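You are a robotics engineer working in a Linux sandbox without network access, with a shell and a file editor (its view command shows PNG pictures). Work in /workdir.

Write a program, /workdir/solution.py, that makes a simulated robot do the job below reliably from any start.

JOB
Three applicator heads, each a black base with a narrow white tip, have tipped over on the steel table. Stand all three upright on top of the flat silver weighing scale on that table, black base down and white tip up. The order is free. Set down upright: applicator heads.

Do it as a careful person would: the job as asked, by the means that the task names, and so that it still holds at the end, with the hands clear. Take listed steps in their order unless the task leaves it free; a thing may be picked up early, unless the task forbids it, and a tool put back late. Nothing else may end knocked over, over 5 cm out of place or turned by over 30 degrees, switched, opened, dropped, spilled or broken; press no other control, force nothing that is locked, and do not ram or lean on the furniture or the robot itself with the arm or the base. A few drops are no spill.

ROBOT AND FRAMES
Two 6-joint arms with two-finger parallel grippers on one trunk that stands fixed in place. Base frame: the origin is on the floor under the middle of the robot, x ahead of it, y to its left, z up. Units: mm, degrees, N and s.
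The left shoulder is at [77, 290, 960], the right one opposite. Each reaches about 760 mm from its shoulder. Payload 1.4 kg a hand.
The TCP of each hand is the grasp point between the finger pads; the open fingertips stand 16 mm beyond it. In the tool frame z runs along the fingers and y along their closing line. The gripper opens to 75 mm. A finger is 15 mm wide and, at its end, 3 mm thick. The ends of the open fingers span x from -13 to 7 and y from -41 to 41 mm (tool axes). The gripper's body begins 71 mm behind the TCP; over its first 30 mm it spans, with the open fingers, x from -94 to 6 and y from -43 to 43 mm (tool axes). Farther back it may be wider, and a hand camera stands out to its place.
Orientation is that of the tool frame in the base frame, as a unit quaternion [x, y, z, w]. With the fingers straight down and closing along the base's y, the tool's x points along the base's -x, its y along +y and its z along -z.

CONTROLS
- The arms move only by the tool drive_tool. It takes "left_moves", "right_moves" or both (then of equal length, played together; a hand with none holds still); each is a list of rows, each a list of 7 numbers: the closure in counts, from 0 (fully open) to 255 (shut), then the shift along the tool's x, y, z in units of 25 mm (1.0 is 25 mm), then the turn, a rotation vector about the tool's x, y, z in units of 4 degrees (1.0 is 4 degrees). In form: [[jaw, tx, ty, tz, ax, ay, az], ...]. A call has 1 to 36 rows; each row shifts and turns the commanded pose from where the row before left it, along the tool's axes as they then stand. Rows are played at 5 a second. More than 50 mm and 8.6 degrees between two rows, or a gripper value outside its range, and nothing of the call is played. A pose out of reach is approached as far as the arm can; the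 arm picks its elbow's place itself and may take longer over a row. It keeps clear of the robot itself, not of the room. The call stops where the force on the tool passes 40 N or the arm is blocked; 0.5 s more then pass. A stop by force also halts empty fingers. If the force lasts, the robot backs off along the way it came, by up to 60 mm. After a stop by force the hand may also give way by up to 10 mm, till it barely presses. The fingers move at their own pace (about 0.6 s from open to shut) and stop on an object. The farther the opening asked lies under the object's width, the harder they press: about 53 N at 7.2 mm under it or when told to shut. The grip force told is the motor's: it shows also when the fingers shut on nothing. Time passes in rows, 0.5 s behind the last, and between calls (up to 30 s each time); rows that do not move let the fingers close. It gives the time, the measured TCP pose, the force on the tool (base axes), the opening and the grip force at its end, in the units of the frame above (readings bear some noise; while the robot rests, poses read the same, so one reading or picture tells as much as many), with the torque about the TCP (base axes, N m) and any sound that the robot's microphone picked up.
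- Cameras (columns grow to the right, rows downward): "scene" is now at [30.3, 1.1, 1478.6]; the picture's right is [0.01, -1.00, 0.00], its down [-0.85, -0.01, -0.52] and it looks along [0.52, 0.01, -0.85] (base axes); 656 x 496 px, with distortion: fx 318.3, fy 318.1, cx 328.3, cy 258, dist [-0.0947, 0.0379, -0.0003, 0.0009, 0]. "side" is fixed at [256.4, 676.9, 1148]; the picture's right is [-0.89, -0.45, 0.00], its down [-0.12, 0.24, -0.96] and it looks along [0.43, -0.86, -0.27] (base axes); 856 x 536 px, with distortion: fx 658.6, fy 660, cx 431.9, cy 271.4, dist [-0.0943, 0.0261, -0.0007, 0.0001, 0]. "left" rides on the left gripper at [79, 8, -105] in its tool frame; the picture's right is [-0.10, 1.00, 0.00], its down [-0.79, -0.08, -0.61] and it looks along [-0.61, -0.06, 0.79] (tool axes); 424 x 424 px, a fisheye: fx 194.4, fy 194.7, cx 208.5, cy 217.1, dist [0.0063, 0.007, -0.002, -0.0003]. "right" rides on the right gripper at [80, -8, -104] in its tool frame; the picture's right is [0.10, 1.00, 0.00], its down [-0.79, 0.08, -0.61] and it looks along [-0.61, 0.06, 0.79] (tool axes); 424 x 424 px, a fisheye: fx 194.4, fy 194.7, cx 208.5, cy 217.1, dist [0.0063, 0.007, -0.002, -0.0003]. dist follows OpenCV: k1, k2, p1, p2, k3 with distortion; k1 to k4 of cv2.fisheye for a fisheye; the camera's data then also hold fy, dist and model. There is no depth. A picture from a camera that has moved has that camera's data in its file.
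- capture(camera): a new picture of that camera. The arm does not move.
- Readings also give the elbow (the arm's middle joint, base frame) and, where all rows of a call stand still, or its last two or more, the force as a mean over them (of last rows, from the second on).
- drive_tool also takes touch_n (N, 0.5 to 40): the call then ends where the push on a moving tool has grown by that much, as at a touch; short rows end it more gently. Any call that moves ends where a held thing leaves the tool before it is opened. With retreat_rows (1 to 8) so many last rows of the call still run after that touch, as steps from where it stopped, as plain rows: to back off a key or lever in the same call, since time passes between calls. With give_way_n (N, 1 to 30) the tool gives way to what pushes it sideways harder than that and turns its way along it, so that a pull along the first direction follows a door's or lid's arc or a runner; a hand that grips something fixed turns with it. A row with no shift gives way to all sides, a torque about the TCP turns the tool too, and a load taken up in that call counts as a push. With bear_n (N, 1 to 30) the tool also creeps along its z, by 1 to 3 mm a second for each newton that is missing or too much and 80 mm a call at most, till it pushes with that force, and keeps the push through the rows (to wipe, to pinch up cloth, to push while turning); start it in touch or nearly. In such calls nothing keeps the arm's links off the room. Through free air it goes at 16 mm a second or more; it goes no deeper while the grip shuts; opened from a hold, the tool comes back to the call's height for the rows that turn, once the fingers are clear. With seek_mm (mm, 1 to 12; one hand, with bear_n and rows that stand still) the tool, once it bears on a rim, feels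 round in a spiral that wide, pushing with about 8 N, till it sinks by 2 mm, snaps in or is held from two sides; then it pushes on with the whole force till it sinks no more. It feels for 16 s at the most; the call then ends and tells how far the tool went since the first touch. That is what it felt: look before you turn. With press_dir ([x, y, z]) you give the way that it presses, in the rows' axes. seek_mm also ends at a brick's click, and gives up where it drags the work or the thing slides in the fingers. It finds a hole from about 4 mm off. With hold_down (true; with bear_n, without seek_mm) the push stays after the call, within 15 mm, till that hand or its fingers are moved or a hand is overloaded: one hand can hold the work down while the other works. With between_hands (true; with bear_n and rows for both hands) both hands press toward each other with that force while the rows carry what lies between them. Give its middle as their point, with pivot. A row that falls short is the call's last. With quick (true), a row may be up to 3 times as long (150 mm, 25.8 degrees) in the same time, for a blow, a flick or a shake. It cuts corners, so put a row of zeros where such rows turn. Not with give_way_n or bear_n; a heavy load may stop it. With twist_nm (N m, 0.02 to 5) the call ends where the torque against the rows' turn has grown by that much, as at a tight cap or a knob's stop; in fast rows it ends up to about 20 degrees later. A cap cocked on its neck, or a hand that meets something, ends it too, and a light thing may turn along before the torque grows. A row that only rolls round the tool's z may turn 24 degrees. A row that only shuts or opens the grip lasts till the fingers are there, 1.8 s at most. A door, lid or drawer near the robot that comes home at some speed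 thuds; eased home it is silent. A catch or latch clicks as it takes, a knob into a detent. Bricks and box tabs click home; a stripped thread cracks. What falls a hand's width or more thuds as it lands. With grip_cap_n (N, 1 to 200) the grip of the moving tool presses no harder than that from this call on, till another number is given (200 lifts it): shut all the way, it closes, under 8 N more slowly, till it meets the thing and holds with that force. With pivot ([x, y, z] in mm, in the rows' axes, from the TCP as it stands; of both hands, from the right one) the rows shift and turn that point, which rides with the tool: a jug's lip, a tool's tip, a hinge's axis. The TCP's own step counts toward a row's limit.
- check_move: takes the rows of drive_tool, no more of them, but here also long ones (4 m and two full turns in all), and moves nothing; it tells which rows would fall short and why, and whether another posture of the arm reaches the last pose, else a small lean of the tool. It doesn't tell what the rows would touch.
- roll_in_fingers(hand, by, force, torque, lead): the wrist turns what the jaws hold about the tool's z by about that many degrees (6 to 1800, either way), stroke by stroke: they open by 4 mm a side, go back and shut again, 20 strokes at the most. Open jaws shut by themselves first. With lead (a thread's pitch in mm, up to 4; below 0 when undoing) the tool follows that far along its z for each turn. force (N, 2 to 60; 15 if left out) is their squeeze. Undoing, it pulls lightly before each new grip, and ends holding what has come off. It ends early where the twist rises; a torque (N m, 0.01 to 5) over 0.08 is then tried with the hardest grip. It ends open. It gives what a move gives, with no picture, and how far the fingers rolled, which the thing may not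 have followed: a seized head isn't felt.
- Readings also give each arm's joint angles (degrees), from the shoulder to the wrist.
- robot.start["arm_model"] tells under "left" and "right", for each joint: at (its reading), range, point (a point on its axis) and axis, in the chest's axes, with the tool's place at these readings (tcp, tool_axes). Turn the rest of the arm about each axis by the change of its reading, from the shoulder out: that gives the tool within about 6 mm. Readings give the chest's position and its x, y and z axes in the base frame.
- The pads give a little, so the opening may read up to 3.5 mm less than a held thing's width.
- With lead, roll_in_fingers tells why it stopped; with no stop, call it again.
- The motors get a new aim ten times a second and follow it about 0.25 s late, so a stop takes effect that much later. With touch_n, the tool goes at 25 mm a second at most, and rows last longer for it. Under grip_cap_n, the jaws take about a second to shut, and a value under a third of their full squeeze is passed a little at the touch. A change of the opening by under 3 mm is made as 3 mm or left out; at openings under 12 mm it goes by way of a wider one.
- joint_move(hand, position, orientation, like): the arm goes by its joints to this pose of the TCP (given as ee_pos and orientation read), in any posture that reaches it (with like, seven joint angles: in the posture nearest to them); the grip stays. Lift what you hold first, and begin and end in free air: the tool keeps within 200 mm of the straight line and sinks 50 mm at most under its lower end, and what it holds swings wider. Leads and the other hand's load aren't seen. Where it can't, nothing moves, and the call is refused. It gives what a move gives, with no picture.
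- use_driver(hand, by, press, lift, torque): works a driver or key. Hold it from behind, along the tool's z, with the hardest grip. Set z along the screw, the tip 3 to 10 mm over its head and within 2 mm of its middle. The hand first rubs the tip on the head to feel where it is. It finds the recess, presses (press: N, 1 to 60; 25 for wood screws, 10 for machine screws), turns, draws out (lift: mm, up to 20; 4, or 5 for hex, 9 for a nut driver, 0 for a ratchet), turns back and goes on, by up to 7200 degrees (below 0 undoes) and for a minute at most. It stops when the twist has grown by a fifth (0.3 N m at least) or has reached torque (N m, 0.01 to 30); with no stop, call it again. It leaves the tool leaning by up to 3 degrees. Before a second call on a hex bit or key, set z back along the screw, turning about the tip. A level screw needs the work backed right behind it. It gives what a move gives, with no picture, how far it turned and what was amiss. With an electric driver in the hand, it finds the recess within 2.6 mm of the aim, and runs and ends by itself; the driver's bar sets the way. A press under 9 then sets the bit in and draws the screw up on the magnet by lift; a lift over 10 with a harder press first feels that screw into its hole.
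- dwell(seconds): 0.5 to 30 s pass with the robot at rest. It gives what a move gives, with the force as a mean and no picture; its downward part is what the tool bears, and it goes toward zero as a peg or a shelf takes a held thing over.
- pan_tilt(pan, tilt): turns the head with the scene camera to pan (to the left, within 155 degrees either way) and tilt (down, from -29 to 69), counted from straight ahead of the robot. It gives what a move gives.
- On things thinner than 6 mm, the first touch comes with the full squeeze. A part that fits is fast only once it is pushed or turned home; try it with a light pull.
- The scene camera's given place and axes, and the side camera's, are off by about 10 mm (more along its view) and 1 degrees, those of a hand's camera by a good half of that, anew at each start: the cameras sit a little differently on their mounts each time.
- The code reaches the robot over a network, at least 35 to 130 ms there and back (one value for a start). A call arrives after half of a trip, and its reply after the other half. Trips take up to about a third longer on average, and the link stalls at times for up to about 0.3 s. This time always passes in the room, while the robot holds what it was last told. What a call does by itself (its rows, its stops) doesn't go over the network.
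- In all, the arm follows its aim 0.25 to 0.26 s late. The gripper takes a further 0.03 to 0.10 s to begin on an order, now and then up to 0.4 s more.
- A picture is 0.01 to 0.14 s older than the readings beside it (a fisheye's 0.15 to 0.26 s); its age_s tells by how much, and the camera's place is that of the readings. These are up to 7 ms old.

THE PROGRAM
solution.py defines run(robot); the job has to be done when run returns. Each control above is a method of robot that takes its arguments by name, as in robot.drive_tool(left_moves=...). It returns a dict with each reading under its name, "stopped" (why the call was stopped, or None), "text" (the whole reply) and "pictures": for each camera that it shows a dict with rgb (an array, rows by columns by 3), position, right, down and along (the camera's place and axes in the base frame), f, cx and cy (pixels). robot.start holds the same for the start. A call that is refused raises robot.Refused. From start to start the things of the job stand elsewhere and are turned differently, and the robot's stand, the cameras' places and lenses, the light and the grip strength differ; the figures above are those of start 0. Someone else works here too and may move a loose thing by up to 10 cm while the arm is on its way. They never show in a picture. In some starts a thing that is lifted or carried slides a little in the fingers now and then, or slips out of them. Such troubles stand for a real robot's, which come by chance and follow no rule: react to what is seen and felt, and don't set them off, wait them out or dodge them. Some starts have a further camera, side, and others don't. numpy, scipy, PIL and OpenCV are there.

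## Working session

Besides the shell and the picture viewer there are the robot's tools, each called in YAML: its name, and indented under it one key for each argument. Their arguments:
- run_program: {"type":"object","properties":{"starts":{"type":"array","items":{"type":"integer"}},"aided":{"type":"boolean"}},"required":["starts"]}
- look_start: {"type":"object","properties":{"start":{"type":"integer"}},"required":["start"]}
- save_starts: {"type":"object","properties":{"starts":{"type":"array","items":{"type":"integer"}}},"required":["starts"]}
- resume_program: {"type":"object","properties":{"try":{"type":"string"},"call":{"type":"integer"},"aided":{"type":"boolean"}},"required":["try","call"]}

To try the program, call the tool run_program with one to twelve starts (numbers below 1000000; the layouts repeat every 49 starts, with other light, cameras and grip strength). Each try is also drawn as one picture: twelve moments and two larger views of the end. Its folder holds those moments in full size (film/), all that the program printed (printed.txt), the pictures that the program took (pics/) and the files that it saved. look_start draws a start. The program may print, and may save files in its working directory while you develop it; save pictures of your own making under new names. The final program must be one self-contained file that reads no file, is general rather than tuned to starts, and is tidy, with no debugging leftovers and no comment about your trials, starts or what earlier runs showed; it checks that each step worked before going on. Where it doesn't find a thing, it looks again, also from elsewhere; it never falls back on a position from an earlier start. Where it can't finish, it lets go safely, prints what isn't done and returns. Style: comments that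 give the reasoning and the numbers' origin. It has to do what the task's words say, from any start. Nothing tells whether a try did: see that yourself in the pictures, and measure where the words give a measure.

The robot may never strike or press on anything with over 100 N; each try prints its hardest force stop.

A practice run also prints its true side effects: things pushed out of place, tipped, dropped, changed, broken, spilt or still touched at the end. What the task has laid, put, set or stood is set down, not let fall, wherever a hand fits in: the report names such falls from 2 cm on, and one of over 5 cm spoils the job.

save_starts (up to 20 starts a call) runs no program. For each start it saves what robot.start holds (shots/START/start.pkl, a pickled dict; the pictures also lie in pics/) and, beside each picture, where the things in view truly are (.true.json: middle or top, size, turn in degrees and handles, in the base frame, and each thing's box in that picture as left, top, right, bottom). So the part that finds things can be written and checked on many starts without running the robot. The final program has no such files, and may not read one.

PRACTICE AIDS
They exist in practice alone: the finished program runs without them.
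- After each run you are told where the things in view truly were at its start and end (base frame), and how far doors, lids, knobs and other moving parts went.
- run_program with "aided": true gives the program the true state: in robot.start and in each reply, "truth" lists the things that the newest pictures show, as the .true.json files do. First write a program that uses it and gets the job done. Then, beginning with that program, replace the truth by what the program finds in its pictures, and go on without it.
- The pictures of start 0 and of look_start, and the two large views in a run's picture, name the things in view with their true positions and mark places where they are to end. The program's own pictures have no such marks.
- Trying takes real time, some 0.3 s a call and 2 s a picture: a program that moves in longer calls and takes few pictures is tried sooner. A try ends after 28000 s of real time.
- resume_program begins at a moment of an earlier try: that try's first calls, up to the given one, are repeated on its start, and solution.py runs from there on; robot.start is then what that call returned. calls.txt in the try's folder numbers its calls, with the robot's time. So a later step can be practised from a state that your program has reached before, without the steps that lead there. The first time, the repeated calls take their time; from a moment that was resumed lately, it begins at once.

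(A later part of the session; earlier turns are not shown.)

View /tmp/m.png

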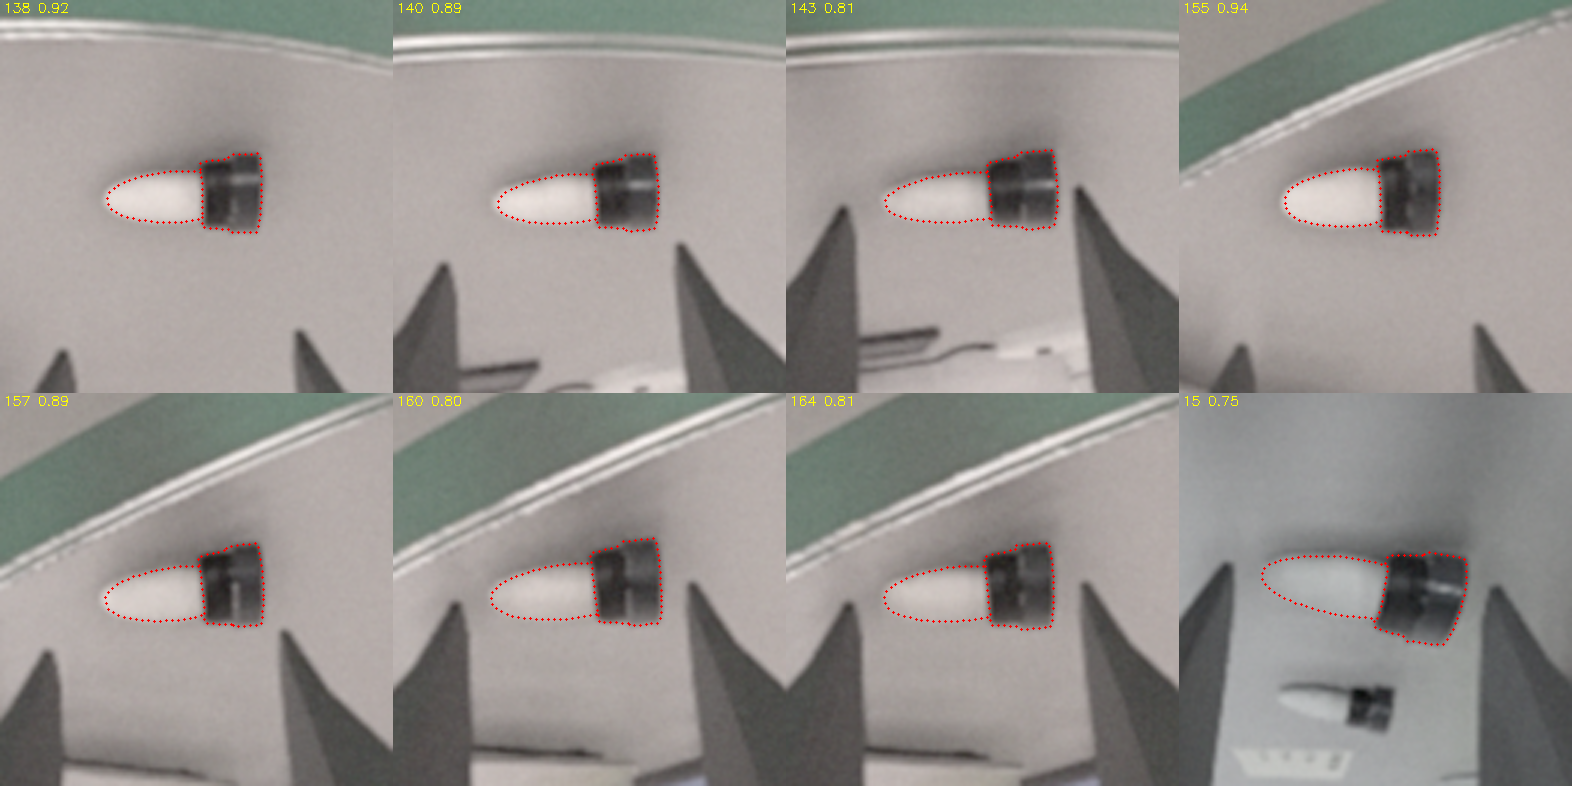

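```bash
cd /workdir; ls; wc -l src/*.py; cat src/build.sh; cat src/a_geometry.py
```

```text
dev
pics
runs
shots
solution.py
src
start0
  233 src/a_geometry.py
  349 src/b_vision.py
  240 src/c_plan.py
  143 src/d_arm.py
  328 src/e_job.py
   63 src/z_debug.py
 1356 total
#!/bin/sh
cd /workdir/src
if [ "$1" = final ]; then cat a_geometry.py b_vision.py c_plan.py d_arm.py e_job.py > ../solution.py
else cat a_geometry.py b_vision.py c_plan.py d_arm.py e_job.py z_debug.py > ../solution.py; fi
python3 -m py_compile ../solution.py && rm -rf ../__pycache__
"""Stand three tipped-over applicator heads upright on the weighing scale.

A head is stood up in one grip: the fingers take its black base across the
width while the hand leans over the white tip, and set it down with the hand
leaning the other way. The arm can take that grip only near the table's front,
so a head that lies badly is first fetched there, and one that lies too far off
to be pinched is first drawn nearer under a fingertip.

Each round surveys the table with the scene camera, measures one head with a
hand camera and makes one of these three moves. Slips, falls and things moved
by someone else therefore show in the next survey and are simply dealt with.

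Units are mm and degrees, in the base frame unless said otherwise.
"""
import copy
from dataclasses import dataclass, replace

import cv2
import numpy as np
from scipy.ndimage import map_coordinates, maximum_filter
from scipy.spatial.transform import Rotation

HEADS = 3
TABLE = 800.0                           # height of the table's top
SCALE_TOP = TABLE + 18.0
SCALE_HALF = np.array([110.0, 85.0])    # half the platter's length and width
BUTTON = np.array([85.0, 55.0])         # tare button, from the platter's middle
BACK_ROW = 335.0                        # from the front edge; the tall things stand behind this
UP = np.array([0.0, 0.0, 1.0])
SIDE = {"left": 1, "right": -1}


class Setback(Exception):
    """A move did not work out; the next round looks afresh."""


# ------------------------------------------------------------------ geometry

def rot(vector):
    return Rotation.from_rotvec(np.radians(vector)).as_matrix()


def rotvec(R):
    return np.degrees(Rotation.from_matrix(R).as_rotvec())


def about(axis, angle):
    """Turns about x, y or z (axis 0, 1, 2), for an array of angles of any shape."""
    a = np.radians(angle)
    i, j = (axis + 1) % 3, (axis + 2) % 3
    R = np.zeros(np.shape(a) + (3, 3))
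    R[..., axis, axis] = 1
    R[..., i, i] = R[..., j, j] = np.cos(a)
    R[..., j, i], R[..., i, j] = np.sin(a), -np.sin(a)
    return R


def level(azimuth):
    """Level unit vector towards an azimuth."""
    return about(2, azimuth)[..., 0]


def dot(a, b):
    return (a * b).sum(-1)


def norm(v):
    return np.linalg.norm(v, axis=-1)


def wrap(angle):
    return (angle + 180) % 360 - 180


def grid(*axes):
    """All combinations of the given values, one flat array per argument."""
    return [g.ravel() for g in np.meshgrid(*axes, indexing="ij")]


def tool(azimuth, tilt, roll=0.0):
    """Hand orientation: fingers down, then tipped towards the azimuth by tilt.

    Without roll the closing line is level. A positive tilt lowers the camera's
    side of the hand, a negative one the side of the fingers' fins.
    """
    return about(2, azimuth) @ about(1, 180 - np.asarray(tilt, float)) @ about(2, roll)


# ---------------------------------------------------------------- kinematics
# Lengths and joint ranges are those of robot.start["arm_model"]: a turret, three
# parallel joints (shoulder, elbow, wrist pitch), wrist yaw and roll.

TURRET = {hand: np.array([60.0, 300.0 * s, 960.0]) for hand, s in SIDE.items()}
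SHOULDER_OUT, UPPER_ARM, FOREARM, WRIST, HAND, TCP_ASIDE = 20.0, 264.0, 252.3, 74.0, 166.1, 44.6
ELBOW_STRAIGHT = 13.76
JOINT_MIN = np.array([-148.0, -88, 2, -88, 2, -118])
JOINT_MAX = np.array([173.0, 118, 175, 88, 178, 118])
MAX_SPAN = 511.0    # shoulder to wrist; in the last 5 mm the elbow moves erratically


def inverse(hand, p, R):
    """Joint angles for poses of the TCP, and the span that they ask of the arm."""
    s, x, z = SIDE[hand], R[..., 0], R[..., 2]
    wrist = p - HAND * z - TCP_ASIDE * x - TURRET[hand]
    turret = np.degrees(np.arctan2(wrist[..., 1], wrist[..., 0]))
    out, across = level(turret), level(turret + 90)
    link = z - dot(z, across)[..., None] * across
    link = link / norm(link)[..., None]
    r, h = dot(wrist - WRIST * link, out) - SHOULDER_OUT, (wrist - WRIST * link)[..., 2]
    span = np.hypot(r, h)
    bend = np.arccos((np.minimum(span, MAX_SPAN) ** 2 - UPPER_ARM ** 2 - FOREARM ** 2)
                     / (2 * UPPER_ARM * FOREARM))
    shoulder = np.degrees(np.arctan2(r, h) - np.arctan2(FOREARM * np.sin(bend),
                                                        UPPER_ARM + FOREARM * np.cos(bend)))
    elbow = np.degrees(bend) + ELBOW_STRAIGHT
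    pitch = np.degrees(np.arctan2(dot(link, out), link[..., 2])) % 360 - shoulder - elbow
    yaw = 90 + s * np.degrees(np.arcsin(np.clip(dot(z, across), -1, 1)))
    x0 = np.cross(across, link)
    roll = np.degrees(np.arctan2(dot(np.cross(x0, x), z), dot(x0, x)))
    return np.stack([-s * turret, shoulder, elbow, pitch, yaw, -s * roll], -1), span


def forward(hand, q):
    """Poses of the TCP for joint angles."""
    s = SIDE[hand]
    turret = about(2, -s * q[..., 0])
    upper = turret @ about(1, q[..., 1])
    fore = upper @ about(1, q[..., 2] - ELBOW_STRAIGHT)
    link = fore @ about(1, q[..., 3] + ELBOW_STRAIGHT)
    R = link @ about(0, s * (90 - q[..., 4])) @ about(2, -s * q[..., 5])
    p = (TURRET[hand] + SHOULDER_OUT * turret[..., 0] + UPPER_ARM * upper[..., 2]
         + FOREARM * fore[..., 2] + WRIST * link[..., 2] + HAND * R[..., 2] + TCP_ASIDE * R[..., 0])
    return p, R


def bearing(hand, xy):
    """Azimuth in which an arm reaches out to a place."""
    d = np.asarray(xy)[..., :2] - TURRET[hand][:2]
    return np.degrees(np.arctan2(d[..., 1], d[..., 0]))


# -------------------------------------------------------------------- shapes

# A finger's outline in tool axes, measured in hand-camera pictures. Its straight
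# edge runs along x = 7, on the camera's side; its fin widens to the other side.
FINGER_Z = np.array([-56.0, -48, -40, -30, -20, -10, 0, 8, 14, 16])
FINGER_THICK = np.array([23.2, 22.3, 18.95, 14.85, 10.65, 6.8, 5.1, 3.7, 2.7, 0.9])
FIN_Z = np.array([16.0, 13, 5, -5, -15, -25, -33])
FIN_X = np.array([-4.6, -7.5, -14.8, -21.9, -28.3, -34.9, -40.1])
TIP_STRAIGHT = np.array([7.0, 0.0, 16.0])   # the two corners of a pad's end, 15 mm apart
TIP_FIN = np.array([-8.0, 0.0, 16.0])


def finger_outline(side, opening):
    """Outer edge from root to tip, the pad's end, then back along the fin."""
    line = np.array([(7, y, z) for y, z in zip(FINGER_THICK, FINGER_Z)] + [(6.5, 0, 16)]
                    + [(x, 0, z) for x, z in zip(FIN_X, FIN_Z)], float)
    line[:, 1] = side * (line[:, 1] + opening / 2)
    return line


def hand_points(opening):
    """Points on the fingers, body, camera and wrist, for clearance checks."""
    fin_x = np.interp(-FINGER_Z, np.r_[-FIN_Z, 56], np.r_[FIN_X, -94])
    thick = np.maximum(FINGER_THICK, 3)
    parts = [np.c_[7 + f * (fin_x - 7), side * (opening / 2 + g * thick), FINGER_Z]
             for side in (1, -1) for f in (0, 0.5, 1) for g in (0, 1)]
    parts.append(np.c_[tuple(grid(np.linspace(-94, 6, 5), np.linspace(-43, 43, 5), [-71, -101]))])
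    parts.append([(x, y, z) for y in (-18, 0, 18) for x, z in
                  ((87, -99), (101, -117), (75, -108), (55, -125), (30, -125))])
    angle, z = grid(np.arange(0, 360, 45), np.arange(-125, -230, -25))
    parts.append(38 * level(angle) + np.outer(z, UP) - [TCP_ASIDE, 0, 0])
    return np.vstack(parts)


def ovals(*sections):
    t = np.linspace(0, 2 * np.pi, 32, endpoint=False)
    c, s = (np.sign(v) * np.abs(v) ** 0.95 for v in (np.cos(t), np.sin(t)))
    return np.vstack([np.c_[w * c, d * s, np.full(len(t), a)] for a, w, d in sections])


# A head as three convex parts, fitted to close-up pictures. Each section is
# (distance from the base's face, half width, half thickness).
RING = ovals((0, 15.3, 8.85), (8, 14.85, 9.1))
NECK = ovals((8, 13.7, 8.4), (16.2, 12.9, 7.1))
WHITE_TIP = ovals((16.2, 9.3, 5.25), (21, 10.4, 5.3), (26, 10.25, 5.5), (31, 9.7, 5),
                  (36, 8.6, 4.1), (40, 6.8, 3), (42.5, 4.7, 1.9), (43.7, 2.5, 1.1))
HEAD_POINTS = np.vstack([RING, NECK, WHITE_TIP])
HEAD_LENGTH, HEAD_WIDTH = 43.7, 30.6
LYING_TILT = 99.0       # it rests on ring and tip, so its axis dips by 9 degrees


@dataclass(eq=False)
class Head:
    """A head at rest. Lying, its tip points to the heading; standing, a flat side does."""
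    spot: np.ndarray    # the point of the table or scale below its middle
    heading: float
    standing: bool = False
    lean: tuple = (0.0, 0.0)    # pitch and roll, as seen by a hand whose own tilt is a little off

    def place(self, points):
        """Points of the head's own frame in the base frame."""
        if not self.standing:
            points = (points - [0, 0, 22]) @ about(0, LYING_TILT).T + 6.8 * UP
        return points @ (about(2, self.heading + 90) @ rot([*self.lean, 0])).T + self.spot

    def shifted(self, shift):
        return replace(self, spot=self.spot + shift)

    def is_like(self, other):
        return norm(self.spot - other.spot) < 15 and (self.standing or abs(wrap(self.heading - other.heading)) < 25)


@dataclass
class Scale:
    middle: np.ndarray  # of the platter's top
    heading: float      # of its length, towards the display

    def local(self, points):
        return ((points - self.middle) @ about(2, self.heading))[..., :2]

    def place(self, xy):
        xy = np.asarray(xy, float)
        return self.middle + xy @ about(2, self.heading)[:, :2].T

    def inset(self, points):
        """How far inside the platter's edge points lie; negative outside."""
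        return (SCALE_HALF - np.abs(self.local(points))).min(-1)

    def corners(self):
        return self.place(SCALE_HALF * [(1, 1), (1, -1), (-1, -1), (-1, 1)])
```

```bash
cd /workdir; cat src/b_vision.py
```

```text
# -------------------------------------------------------------------- vision

class View:
    """A picture with its camera's lens and pose."""

    def __init__(self, picture):
        self.p = np.array(picture["position"], float)
        u, _, v = np.linalg.svd(np.c_[picture["right"], picture["down"], picture["along"]])
        self.R = u @ v
        self.f = np.array([picture["f"], picture["fy"]])
        self.c = np.array([picture["cx"], picture["cy"]])
        self.k = picture["dist"]
        self.fisheye = picture["model"] == "fisheye"
        self.rgb = np.ascontiguousarray(picture["rgb"])
        self.grey = cv2.GaussianBlur(self.rgb.astype(np.float32).mean(2), (0, 0), 0.7)
        self.hidden = np.zeros(self.grey.shape, np.uint8)

    def moved(self, R, shift):
        """The same picture with the camera turned by R about the origin, then shifted."""
        view = copy.copy(self)
        view.p, view.R = R @ self.p + shift, R @ self.R
        return view

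    def project(self, points):
        X, k = (points - self.p) @ self.R, self.k
        if self.fisheye:
            r = norm(X[..., :2]) + 1e-9
            t = np.arctan2(r, X[..., 2])
            gain = t * np.polyval([k[3], k[2], k[1], k[0], 1], t * t) / r
            return X[..., :2] * gain[..., None] * self.f + self.c
        x, y = X[..., 0] / X[..., 2], X[..., 1] / X[..., 2]
        r2 = x * x + y * y
        gain = np.polyval([k[4], k[1], k[0], 1], r2)
        return np.stack([x * gain + 2 * k[2] * x * y + k[3] * (r2 + 2 * x * x),
                         y * gain + 2 * k[3] * x * y + k[2] * (r2 + 2 * y * y)], -1) * self.f + self.c

    def sample(self, uv):
        return map_coordinates(self.grey, [uv[..., 1], uv[..., 0]], order=1, mode="nearest")

    def visible(self, uv):
        return map_coordinates(self.hidden, [uv[..., 1], uv[..., 0]], order=0, cval=1) == 0

    def hide_hand(self, opening):
        """Mask the fingers and the gripper's body; the view must be in tool axes."""
        root = [(x, y, -58) for x in (7, -94) for y in (0, 23)]
        shapes = [np.vstack([finger_outline(side, opening),
                             (np.array(root) + [0, opening / 2, 0]) * [1, side, 1]]) for side in (1, -1)]
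        shapes.append(np.c_[tuple(grid([6, -94], [-43, 0, 43], [-58, -150]))])
        for shape in shapes:
            hull = cv2.convexHull(np.round(self.project(shape)).astype(np.int32))
            cv2.fillConvexPoly(self.hidden, hull, 1)
        self.hidden = cv2.dilate(self.hidden, np.ones((5, 5), np.uint8))

    def contrast(self, uv, step):
        """Relative rise in brightness across points, from -step to +step."""
        after, before = self.sample(uv + step), self.sample(uv - step)
        return (after - before) / (after + before + 30)     # 30 keeps noise down in the dark

    def edges(self, uv, normal, polarity, reach):
        """Offset and contrast of the nearest strong edge along each normal.

        Polarity is 1 for brighter outside, -1 for darker and 0 for either.
        """
        s = np.arange(-reach, reach + 0.01, 0.25)
        at = uv[:, None] + s[:, None] * normal[:, None]
        after, before = self.sample(at + normal[:, None]), self.sample(at - normal[:, None])
        rise = np.where(polarity[:, None] == 0, np.abs(after - before), (after - before) * polarity[:, None])
        best = np.argmax(rise * np.exp(-0.5 * (s / reach) ** 2), 1)
        near = np.abs(s - s[best][:, None]) <= 1.3
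        peak = (rise * near).max(1)
        weight = (np.maximum(rise - 0.6 * peak[:, None], 0) + 1e-9) * near
        strength = peak / ((after + before)[np.arange(len(uv)), best] + 30)
        return (weight * s).sum(1) / weight.sum(1), strength * self.visible(uv)


def fit_edges(view, x, sigma, outline, pixels, reaches):
    """Gauss-Newton fit of parameters x, with a prior of zero +- sigma, to a picture's edges.

    outline(x) gives model points, normals and polarities; pixels(x, points) projects them.
    """
    for reach in reaches:
        points, normal, polarity = outline(x)
        uv = pixels(x, points)
        offset, strength = view.edges(uv, normal, polarity, reach)
        # Faint and far-off edges count less; a clear one is good to about 0.6 px.
        weight = np.clip(strength / 0.12, 0, 1) / np.hypot(1, 3 * offset / reach) / 0.6
        J = np.stack([dot(pixels(x + 0.01 * e, points) - uv, normal) / 0.01 * weight
                      for e in np.eye(len(x))], 1)
        x = x + np.linalg.solve(J.T @ J + np.diag(sigma ** -2.0), J.T @ (offset * weight) - x / sigma ** 2)
    return x


def calibrate_mount(view, opening):
    """A hand camera's true pose in tool axes, from the outline of its own fingers.

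    The given pose is off by some 5 mm an axis, more than a grip on a head allows.
    """
    points, tangents = [], []
    for side in (1, -1):
        line = finger_outline(side, opening)
        for a, b in zip(line, line[1:]):
            for f in np.linspace(0.15, 0.85, int(min(4, norm(b - a) / 1.5))):
                points.append(a + f * (b - a))
                tangents.append(side * (b - a) / norm(b - a))
    points, tangents = np.array(points), np.array(tangents)
    along = view.project(points + 0.1 * tangents) - view.project(points)
    normal = np.c_[-along[:, 1], along[:, 0]] / norm(along)[:, None]

    def mounted(x):
        return view.moved(rot(x[3:]), view.p - rot(x[3:]) @ view.p + x[:3])

    shifts = np.c_[tuple(grid(*[np.arange(-18, 18.1, 1.5)] * 3))]
    score = np.clip(view.contrast(view.project(points - shifts[:, None]), 2 * normal), -0.15, 0.15)
    x = fit_edges(view, np.r_[shifts[score.mean(1).argmax()], 0, 0, 0], np.array([6, 6, 6, 0.5, 0.5, 0.5]),
                  lambda x: (points, normal, np.ones(len(points))),
                  lambda x, P: mounted(x).project(P), (4, 3, 2.5, 2, 2))
    return mounted(x)


def head_outline(view, head, spacing):
    """Points of a head's visible outline (own frame), with image normals and polarities."""
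    hulls = []
    for part in (RING, NECK, WHITE_TIP):
        uv = view.project(head.place(part))
        order = cv2.convexHull(uv.astype(np.float32), returnPoints=False)[:, 0]
        side = np.roll(uv[order], -1, 0) - uv[order]
        length = norm(side) + 1e-9
        hulls.append((part[order], uv[order], side, length, np.c_[side[:, 1], -side[:, 0]] / length[:, None]))
    shoulder, beyond = head.place(np.array([[0, 0, 16.2], [0, 0, 17.2]]))
    tip_in_front = dot(view.p - shoulder, beyond - shoulder) > 0
    outline = []
    for k, (points, uv, side, length, normal) in enumerate(hulls):
        ends = np.cumsum(length)
        s = np.arange(spacing / 2, ends[-1], spacing)
        i = np.searchsorted(ends, s)
        f = (1 - (ends[i] - s) / length[i])[:, None]
        outside = uv[i] + f * side[i] + 0.5 * spacing * normal[i]
        in_ring, in_neck, in_tip = (dot(outside[:, None] - h[1], h[4]).max(1) < 0 for h in hulls)
        if k < 2:
            # Black is darker than all else, also than the tip where that comes out behind it.
            keep, polarity = ~(in_ring | in_neck | in_tip & tip_in_front), np.ones(len(s))
        else:
            # In the hand's shadow the tip can be darker than the table, but never than the base.
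            on_black = in_ring | in_neck
            keep, polarity = ~on_black | tip_in_front, -1.0 * (on_black | (not view.fisheye))
        at = points[i] + f * (np.roll(points, -1, 0) - points)[i]
        outline.append((at[keep], normal[i][keep], polarity[keep]))
    return [np.concatenate(column) for column in zip(*outline)]


def edge_values(view, uv, normal, polarity, step):
    """How well points lie on edges of the right kind: 1 at best, 0 on a blank."""
    rise = view.contrast(uv, step * normal)
    # Even a sharp edge between white tip and steel has under half the base's contrast.
    return np.clip(np.where(polarity == 0, np.abs(rise), rise * polarity) / np.where(polarity > 0, 0.3, 0.12), -1, 1)


def likeness(view, uv, normal, polarity, step):
    """Mean edge value of a head's outline, with 60 % of the weight on the black base."""
    seen, black = view.visible(uv), polarity > 0
    value = edge_values(view, uv, normal, polarity, step) * seen
    # A part that is more than 40 % hidden can't earn its full share.
    return sum(share * value[..., part].sum(-1) / np.maximum(seen[..., part].sum(-1), 0.6 * part.sum() + 1e-9)
               for share, part in ((0.6, black), (0.4, ~black)))


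def match_head(view, guess, radius, turn, pitch=2.0):
    """Best fit of the head model within radius and +- turn of a guess: (likeness, head).

    A hand camera is near enough to tell the height too, and a pitch of about that many degrees.
    """
    near = view.fisheye
    px_per_mm = view.f[0] / norm(guess.spot - view.p)
    step = max(1.3, 2.8 * px_per_mm)
    span = np.arange(-radius, radius + 0.1, 3.0)
    shifts = np.c_[tuple(grid(span, span, [-7.0, 0.0, 7.0] if near else [0.0]))]
    shifts = shifts[norm(shifts[:, :2]) <= radius + 1]

    def posed(x):
        return Head(guess.spot + x[:3], guess.heading + x[3], guess.standing, tuple(x[4:]))

    def outline(x):
        return head_outline(view, posed(x), max(0.7, 1.3 * px_per_mm))

    def pixels(x, points):
        return view.project(posed(x).place(points))

    starts = []
    for turned in np.arange(-turn, turn + 0.1, 15.0):
        head = posed(np.r_[0, 0, 0, turned, 0, 0])
        points, normal, polarity = head_outline(view, head, max(1.0, 3 * px_per_mm))
        score = likeness(view, view.project(head.place(points) + shifts[:, None]), normal, polarity, step)
        starts.append((score.max(), np.r_[shifts[score.argmax()], turned, 0, 0]))
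    sigma = np.array([50, 50, 12, 200, pitch, 1] if near else [50, 50, 0.01, 200, 0.01, 0.01])
    fits = []
    for _, x in sorted(starts, key=lambda start: -start[0])[:3]:
        x = fit_edges(view, x, sigma, outline, pixels, (5, 4, 3, 3, 2, 2, 2) if near else (2, 1.5, 1.5, 1.5))
        points, normal, polarity = outline(x)
        fits.append((likeness(view, pixels(x, points), normal, polarity, 1.3), posed(x)))
    return max(fits, key=lambda fit: fit[0])


def identify_head(view, spot, radius):
    """A lying or a standing head near a spot, whichever accounts for more of the picture's edges.

    Likeness alone won't do: a lying head seen end-on fits the base of a standing one.
    """
    def support(fit):
        points, normal, polarity = head_outline(view, fit[1], 1.0)
        uv = view.project(fit[1].place(points))
        return ((edge_values(view, uv, normal, polarity, 1.3) - 0.35) * view.visible(uv)).sum()    # 0.35 is chance

    return max(match_head(view, Head(spot, 0.0), radius, 180),
               match_head(view, Head(spot, 0.0, standing=True), radius, 90), key=support)


# The table as seen from above: rows run along x and columns along y.
CELL = 2.0
MAP_X, MAP_Y = np.arange(340, 960, CELL), np.arange(-520, 560, CELL)
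MAP_POINTS = np.stack(np.meshgrid(MAP_X, MAP_Y, [0.0], indexing="ij"), -1)[:, :, 0]


def cells(points):
    """Map cells of points, as (column, row)."""
    return np.round((points[..., 1::-1] - [MAP_Y[0], MAP_X[0]]) / CELL).astype(np.int32)


def disc(radius):
    return cv2.getStructuringElement(cv2.MORPH_ELLIPSE, (2 * int(radius / CELL) + 1,) * 2)


def top_view(view, height):
    """Log brightness of a level plane, so that differences don't depend on the light."""
    return np.log(view.sample(view.project(MAP_POINTS + height * UP)) + 10)


def greenness(view, height):
    uv = view.project(MAP_POINTS + height * UP).astype(np.float32)
    red, green, blue = cv2.split(np.log(cv2.remap(view.rgb, uv, None, cv2.INTER_LINEAR) + np.float32(10)))
    return cv2.blur(green - (red + blue) / 2, (3, 3))


def find_scale(view, centre=(660.0, 30.0), reach=260, heading=None):
    """Best place of the platter within reach of a centre, in a scene picture: (score, scale).

    The platter hardly differs from the steel, so four cues are summed: a rim that is
    brighter than the shade round it, a blank middle, the green display and the dark button.
    """
    top = top_view(view, SCALE_TOP)
    green = greenness(view, SCALE_TOP)
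    green = np.clip((green - cv2.blur(green, (41, 41))) / 0.04, -1, 1)
    steel = np.percentile(top[(MAP_X > 560) & (MAP_X < 820)][:, np.abs(MAP_Y) < 300], 70)
    blank = np.float32(np.abs(top - steel) < 0.4)
    spot = cv2.blur(cv2.morphologyEx(top, cv2.MORPH_BLACKHAT, disc(14)), (7, 7))
    layers = np.dstack([top, blank, green, np.clip(spot / 0.3, 0, 1)])
    length, width = np.round(SCALE_HALF / CELL).astype(int)
    centre, size = np.r_[centre[:2], SCALE_TOP], 2 * (length + 10 + int(reach / CELL))
    beyond = np.hypot(*(np.indices((size, size)) - size / 2)) * CELL > reach

    def at(image, along, across):
        return np.roll(image, (-round(along), -round(across)), (0, 1))

    def search(heading):
        axes = about(2, heading)[:2, :2]
        corner = (centre[:2] - [MAP_X[0], MAP_Y[0]]) / CELL - axes @ [size / 2, size / 2]
        top, blank, green, spot = cv2.split(cv2.warpAffine(
            layers, np.c_[axes[::-1, ::-1], corner[::-1]], (size, size),
            flags=cv2.INTER_LINEAR | cv2.WARP_INVERSE_MAP, borderMode=cv2.BORDER_REPLICATE))
        rim = 0
        for turn, half, side in ((np.asarray, length, width), (np.transpose, width, length)):
            smooth, clear = cv2.blur(turn(top), (11, 1)), turn(blank)
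            step = np.tanh((at(smooth, -2, 0) - at(smooth, 2, 0)) / 0.06)
            for s in (1, -1):       # each side without its round corners
                line = cv2.blur(s * step * at(clear, -3 * s, 0), (2 * side - 17, 1))
                rim = rim + turn(at(line, s * half, 0)) / 4
        score = (0.55 * rim + 0.15 * cv2.blur(blank, (2 * width - 5, 2 * length - 5))
                 + 0.15 * at(cv2.blur(green, (23, 9)), BUTTON[0] / CELL, 0) + 0.15 * at(spot, *BUTTON / CELL))
        score[beyond] = -1
        cell = np.array(np.unravel_index(score.argmax(), score.shape)) - size / 2
        return score.max(), Scale(centre + np.r_[axes @ cell * CELL, 0], heading)

    def best(headings):
        return max(map(search, headings), key=lambda found: found[0])

    if heading is None:
        heading = best(np.arange(0, 360, 4.0))[1].heading
    return best(heading + np.arange(-3, 3.1))


def find_front_edge(view):
    """x of the table's front edge, where the green of the floor, mirrored in its apron, ends."""
    green = np.median(greenness(view, TABLE)[:, np.abs(MAP_Y) < 400], axis=1)
    green = (green - np.median(green[(MAP_X > 640) & (MAP_X < 800)])) * (MAP_X < 640)
    return MAP_X[np.flatnonzero(green > 0.4 * green.max())[-1]] + 3 * CELL    # the edge is rounded


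def find_heads(view, scale, edge):
    """Fit the model at each small dark patch on the table; the best fits come first."""
    dark = cv2.morphologyEx(top_view(view, TABLE + 10), cv2.MORPH_BLACKHAT, disc(22))
    dark = cv2.GaussianBlur(dark, (0, 0), 2) * ((MAP_X > edge - 30) & (MAP_X < 880))[:, None]
    peaks = np.argwhere((dark == cv2.dilate(dark, disc(12))) & (dark > 0.4))
    fits = []
    for i, j in sorted(peaks, key=lambda ij: -dark[tuple(ij)])[:20]:
        ray = MAP_POINTS[i, j] + (TABLE + 10) * UP - view.p
        on_scale, on_table = (view.p + ray * (floor + 10 - view.p[2]) / ray[2] - 10 * UP
                              for floor in (SCALE_TOP, TABLE))
        fits.append(identify_head(view, on_scale if scale.inset(on_scale) > 0 else on_table, 21))
    heads = []
    for score, head in sorted(fits, key=lambda fit: -fit[0]):
        # Heads score over 0.8 here, the button and dark corners under 0.65.
        if score > 0.7 and all(norm(head.spot - other.spot) > 25 for other in heads):
            heads.append(head)
    return heads[:HEADS]


def footprint(points):
    """Map mask of the convex hull of points."""
    mask = np.zeros(MAP_POINTS.shape[:2], np.uint8)
    return cv2.fillConvexPoly(mask, cv2.convexHull(cells(points)), 1)


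def find_clutter(view, scale, edge, heads):
    """Map mask of whatever else lies on the table: bare steel has no edges."""
    top = cv2.GaussianBlur(top_view(view, TABLE + 7), (0, 0), 1.2)
    busy = (np.hypot(*np.gradient(top)) > 0.03) & (np.abs(MAP_Y) < 450)
    busy[(MAP_X < edge + 16) | (MAP_X > edge + BACK_ROW)] = False
    for points in [scale.corners()] + [head.place(HEAD_POINTS) for head in heads]:
        smear = view.p + (points - view.p) * (TABLE + 7 - view.p[2]) / (points[:, 2:] - view.p[2])
        busy &= cv2.dilate(footprint(np.vstack([points, smear])), disc(22)) == 0
    clutter = np.zeros(busy.shape, np.uint8)
    for patch in cv2.findContours(busy.astype(np.uint8), cv2.RETR_EXTERNAL, cv2.CHAIN_APPROX_SIMPLE)[0]:
        if cv2.contourArea(patch) > 40:
            cv2.fillConvexPoly(clutter, cv2.convexHull(patch), 1)
    return clutter > 0


@dataclass
class Survey:
    """The table as the scene camera sees it, which is 10 to 35 mm off as a whole."""
    scale: Scale
    edge: float
    clutter: np.ndarray
    heads: list
    done: list      # those of the heads that a hand camera has seen standing on the platter

    def on_platter(self, head):
        return self.scale.inset(head.spot) > 18     # the whole base, not just its middle
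```

```bash
cd /workdir; cat src/c_plan.py
```

```text
# ------------------------------------------------------------------ planning

class Ground:
    """Heights of all that is on the table, widened by a margin, in one arm's frame."""

    def __init__(self, survey, offset, margin, without=None):
        z = np.where(MAP_POINTS[..., 0] > survey.edge - 15, TABLE, 0).astype(np.float32)
        z[survey.clutter] = TABLE + 20          # the things within reach are flatter than this
        z[MAP_X > survey.edge + BACK_ROW] = TABLE + 100
        z[footprint(survey.scale.corners()) > 0] = SCALE_TOP
        button = survey.scale.place(BUTTON + 16 * level(np.arange(0, 360, 30))[:, :2])
        z[footprint(button) > 0] = SCALE_TOP + 15       # 3 mm high, but it must not be touched
        for head in survey.heads:
            if head is not without:
                points = head.place(HEAD_POINTS)
                z = np.maximum(z, footprint(points) * np.float32(points[:, 2].max()))
        self.z, self.offset = cv2.dilate(z, disc(margin)), offset

    def gap(self, points):
        points = points - self.offset
        column, row = np.moveaxis(np.clip(cells(points), 0, [len(MAP_Y) - 1, len(MAP_X) - 1]), -1, 0)
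        return points[..., 2] - self.z[row, column]

    def clearance(self, p, R, points, sway=0.07):
        """Least gap under points that ride with the tool.

        The hand may be tilted by 4 degrees (0.07) more than is known, so parts far
        from the fingertips need a gap of their own.
        """
        lever = np.maximum(norm(points[:, ::2] - [0, 16]) - 30, 0)
        return (self.gap(p[..., None, :] + points @ np.swapaxes(R, -1, -2)) - sway * lever).min(-1)


@dataclass
class Grip:
    """A pose of the hand at a head, in level axes that have x along the head's heading."""
    p: np.ndarray
    R: np.ndarray
    opening: float
    width: float = 0.0      # what the fingers close on
    cost: float = 0.0

    def pose(self, head):
        turn = about(2, head.heading)
        return head.spot + turn @ self.p, turn @ self.R

    def load(self, head):
        return Load(head, *self.pose(head))


@dataclass
class Load:
    """A head in the fingers, as it lay before a hand at this pose."""
    head: Head
    p: np.ndarray
    R: np.ndarray

    def points(self, points=HEAD_POINTS[::8]):
        """Points of the head's own frame in tool axes."""
        return (self.head.place(points) - self.p) @ self.R

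    def upright(self):
        """The tool's tilt at which the head stands plumb."""
        axis = self.points(UP) - self.points(0 * UP)
        return np.degrees(np.arctan2(-axis[0], -axis[2]))


def width_grip(turn, tilt, along, cost, lift=0.0):
    """Across the base: the pads' middle line crosses the base's widest level at along."""
    R = tool(turn, tilt)
    height = lift - min((R @ TIP_STRAIGHT)[2], (R @ TIP_FIN)[2])
    slide = (9 - height) / R[2, 2]
    p = along * level(0) - slide * R[:, 2]
    return Grip(np.r_[p[:2], height], R, 56, HEAD_WIDTH, cost)


def length_grip(turn, tilt):
    """End to end. The tip's end is 3.4 mm over the table, so its finger goes 5 degrees lower."""
    R = about(1, 5) @ tool(turn, tilt)
    slope = np.tan(np.radians(max(tilt, 1)))
    short = min(6, 1.7 * (1 / slope - slope))       # half way across the pad at that height
    p = -short * level(turn) + 2.2 * UP - R @ TIP_STRAIGHT
    # The more tilt, the less of the pad comes that low.
    return Grip(p, R, 60, HEAD_LENGTH, 6 + (tilt / 10) ** 2)


# To stand a head up, the tilts at taking and at setting down must add up to about 99
# degrees. The fins' roots allow 35 for the first. Along -12 the pads cover the ring
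# but end 1 mm short of the base's face, so that the base, and not a finger, lands first.
STAND_GRIPS = [width_grip(skew, -tilt, -12, abs(skew) + 35 - tilt)
               for tilt in (35, 32) for skew in (0, 4, -4, 8, -8)]
UPRIGHT_GRIPS = [width_grip(turn + skew, tilt, 0, abs(skew) + 0.1 * abs(tilt - 50), lift=3)
                 for turn in (0, 180) for skew in (0, 10, -10, 20, -20) for tilt in (50, 45, 35, 20)]
FETCH_GRIPS = ([width_grip(turn + skew, tilt, -14, 0.4 * abs(skew) + 0.05 * abs(tilt))
                for turn in (0, 180) for skew in (0, 10, -10) for tilt in (-25, -10, 5, 20, 30, 40)]
               + [length_grip(turn, tilt) for turn in (90, -90) for tilt in (0, 10, 15, 20, 25, 30, 34)])


class Planner:
    """Finds the hand poses for one arm that are in reach and clear of all else."""

    def __init__(self, hand, survey, offset, without=None):
        self.hand, self.survey, self.offset = hand, survey, offset
        self.tight, self.wide = (Ground(survey, offset, margin, without) for margin in (6, 16))
        self.table = TABLE + offset[2]
        self.edge = survey.edge + offset[0]

    def strain(self, p, R, hand=None, span_limit=502):
        """A cost that rises near the arm's limits and is infinite beyond them."""
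        q, span = inverse(hand or self.hand, p, R)
        room = np.minimum(q - JOINT_MIN, JOINT_MAX - q).min(-1)
        cost = 0.25 * np.maximum(span - 470, 0) + 0.6 * np.maximum(18 - room, 0)
        return np.where((span < span_limit) & (room > 6), cost, np.inf)

    def cost(self, p, R, points, sway=0.07, **limits):
        """Strain of poses, plus a cost for close quarters; infinite where something is hit."""
        cost = self.strain(p, R, **limits)
        ok = np.isfinite(cost)
        for ground, penalty in ((self.tight, np.inf), (self.wide, 5)):
            cost[ok] += np.where(ground.clearance(p[ok], R[ok], points, sway) < -1, penalty, 0)
        return cost

    def grip_cost(self, grip, spots, headings):
        heads = Head(np.atleast_2d(spots), np.atleast_1d(headings))
        return grip.cost + self.cost(*grip.pose(heads), hand_points(grip.opening))

    def stand(self, head):
        """The best grip from which a head can be set upright, or None."""
        grips = UPRIGHT_GRIPS if head.standing else STAND_GRIPS
        costs = [self.grip_cost(grip, head.spot, head.heading)[0] for grip in grips]
        return (grips[np.argmin(costs)],) if np.isfinite(min(costs)) else None

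    def fetch(self, head):
        """A grip, and another place and heading on the table at which the head can be stood up."""
        if head.standing:
            return None
        axes = self.edge + np.arange(40, 170, 12.0), SIDE[self.hand] * np.arange(-40, 420, 15.0), np.arange(0, 360, 10.0)
        x, y, heading = grid(*axes)
        spots = np.c_[x, y, np.full(len(x), self.table)]
        stage = self.grip_cost(STAND_GRIPS[0], spots, heading).reshape([len(axis) for axis in axes])
        # A head lands up to a grid step off its goal, so the neighbours should do as well.
        stage = (stage + 10 * maximum_filter(np.isinf(stage), 3, mode=("nearest", "nearest", "wrap"))).ravel()
        stage += 0.3 * np.maximum(self.edge + 75 - x, 0)        # what slips by the edge may fall off
        stage += 0.02 * norm(spots - head.spot)
        stage[(norm(spots - head.spot) < 30) & (np.abs(wrap(heading - head.heading)) < 40)] = np.inf
        order = [i for i in np.argsort(stage)[:1500] if np.isfinite(stage[i])]
        room = [self.wide.gap(Head(spots[i], heading[i]).place(HEAD_POINTS[::8])).min() > -2 for i in order]
        order = np.array(order, int)[np.array(room, bool)]
        best, plan = np.inf, None
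        for grip in FETCH_GRIPS if len(order) else []:
            taking = self.grip_cost(grip, head.spot, head.heading)[0]
            if taking < best:
                total = taking + stage[order] + 0.5 * (self.grip_cost(grip, spots[order], heading[order]) - grip.cost)
                if total.min() < best:
                    i = order[total.argmin()]
                    best, plan = total.min(), (grip, Head(spots[i], heading[i]))
        return plan

    def drag(self, head):
        """A pose for the shut fingers on top of a head, and the way to draw it in; or None.

        Rolled on its side, the hand can lean far enough to reach 100 mm beyond a good pinch.
        The fingertip passes the head's crest by 14 mm, so that it hooks the far slope.
        """
        turn, tilt, roll, veer, end = grid(np.arange(-60, 61, 10), [42, 48, 54, 57, 60], [85, -85],
                                           [-24, -12, 0, 12, 24], max(self.edge + 60, 565) + np.array([-12, 0, 25]))
        azimuth = bearing(self.hand, head.spot) + turn
        back = -level(azimuth + veer)
        length = np.minimum((head.spot[0] - end) / np.maximum(-back[:, 0], 0.3), 200)
        inset, start = self.survey.scale.inset, head.spot - self.offset
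        if inset(start) > 0:        # a head that has toppled on the platter stays on it
            steps = np.arange(0, 200, 5.0)[:, None]
            length = np.minimum(length, (steps * (inset(start + steps[..., None] * back) > 28)).max(0))
        way = length[:, None] * back
        R = tool(azimuth, tilt, roll)
        p = head.spot - 5 * level(head.heading) + 14 * level(azimuth) + 13 * UP - R @ [0, 0, 16]
        cost = (0.4 * tilt + 0.25 * np.abs(veer) + 0.05 * np.abs(wrap(2 * (azimuth - head.heading + 90)))
                + 0.03 * length + 0.1 * np.abs(head.spot[0] + way[:, 0] - max(self.edge + 60, 565))
                + 3 * (dot(R[..., 0], level(head.heading)) > 0))     # the straight edge belongs at the base
        cost[length < 25] = np.inf
        outline, hand_cost = head.place(HEAD_POINTS[::8]), np.zeros(len(cost))
        for f in np.linspace(0, 1, 7):
            ok = np.isfinite(cost + hand_cost)
            # Were the fingertip to slide off, it would come down 10 mm lower.
            here = self.cost(p[ok] + f * way[ok] - 10 * UP, R[ok], hand_points(0), span_limit=508)
            blocked = (self.tight.gap(outline + f * way[ok, None]).min(1) < -2) & (f > 0)
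            hand_cost[ok] = np.maximum(hand_cost[ok], np.where(blocked, np.inf, here))
        # Fingers must fit round it afterwards.
        halo = head.spot + 32 * level(np.arange(0, 360, 30))
        cost += hand_cost + 10 * (self.wide.gap(halo + way[:, None]).min(1) < -2)
        i, undo = cost.argmin(), about(2, -head.heading)
        return (Grip(undo @ (p[i] - head.spot), undo @ R[i], 0), way[i]) if np.isfinite(cost[i]) else None

    def stands(self, hand, load):
        """For each spot on the platter the best pose that sets a held head upright there."""
        scale = self.survey.scale
        local = np.c_[tuple(grid(np.arange(-80, 81, 10.0), np.arange(-55, 56, 10.0)))]
        spots = scale.place(local[norm(local - BUTTON) > 48]) + self.offset
        i, turn, lean = grid(np.arange(len(spots)), [0, 15, -15, 30, -30], [3, 6, 9, 12])
        lean = lean - 6 * load.head.standing
        azimuth = bearing(hand, spots[i]) + turn
        R = tool(azimuth, load.upright() - lean)
        held = load.points(np.vstack([np.zeros(3), RING[::2]]))
        p = spots[i] - R @ held[0]
        p[:, 2] = spots[i, 2] - (R[:, 2] @ held.T).min(1)
        inset = scale.inset(spots[i] - self.offset)
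        # The hand's tilt isn't measured here, so the camera keeps more room under it.
        cost = (self.cost(p, R, hand_points(50)[::-1][::2], 0.11, hand=hand) + 0.6 * np.abs(lean) + 0.06 * np.abs(turn)
                + np.maximum(55 - inset, 0) ** 2 / 30 + 6 * (scale.local(spots[i] - self.offset)[:, 0] > 55))
        best = cost.reshape(len(spots), -1).argmin(1) + np.arange(len(spots)) * (len(i) // len(spots))
        best = best[np.isfinite(cost[best])]
        return cost[best], spots[i[best]], azimuth[best], p[best], R[best]

    def set_up(self, load, later_hands):
        """Where to stand this head so that the hands which follow have room too.

        Returns the spot and the hand's pose, or None.
        """
        mine = self.stands(self.hand, load)
        if not len(mine[0]):
            return None
        later = [self.stands(hand, STAND_GRIPS[0].load(Head(np.zeros(3), 0.0))) for hand in later_hands]
        options = [mine] + [option for option in later if len(option[0])]
        index = np.ix_(*[np.arange(len(option[0])) for option in options])

        def crowding(standing, spots, azimuths):
            """Cost of a head that stands near the fingers' way to a spot (they span +-30 mm)."""
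            ahead, aside = dot(standing - spots, level(azimuths)), dot(standing - spots, level(azimuths + 90))
            room = np.hypot(np.maximum(ahead - 8, 0), np.maximum(np.abs(aside) - np.clip(30 - ahead / 3, 30, 50), 0))
            return np.maximum(55 - room, 0) ** 2 / 30 + 200 * (room < 26)

        total = 0
        for j, (cost, spots, azimuths, _, _) in enumerate(options):
            before = [other.spot + self.offset for other in self.survey.done]
            before += [options[k][1][index[k]] for k in range(j)]
            total = total + cost[index[j]] + sum(crowding(at, spots[index[j]], azimuths[index[j]]) for at in before)
        best = np.unravel_index(total.argmin(), total.shape)[0]
        return [mine[column][best] for column in (1, 3, 4)]
```

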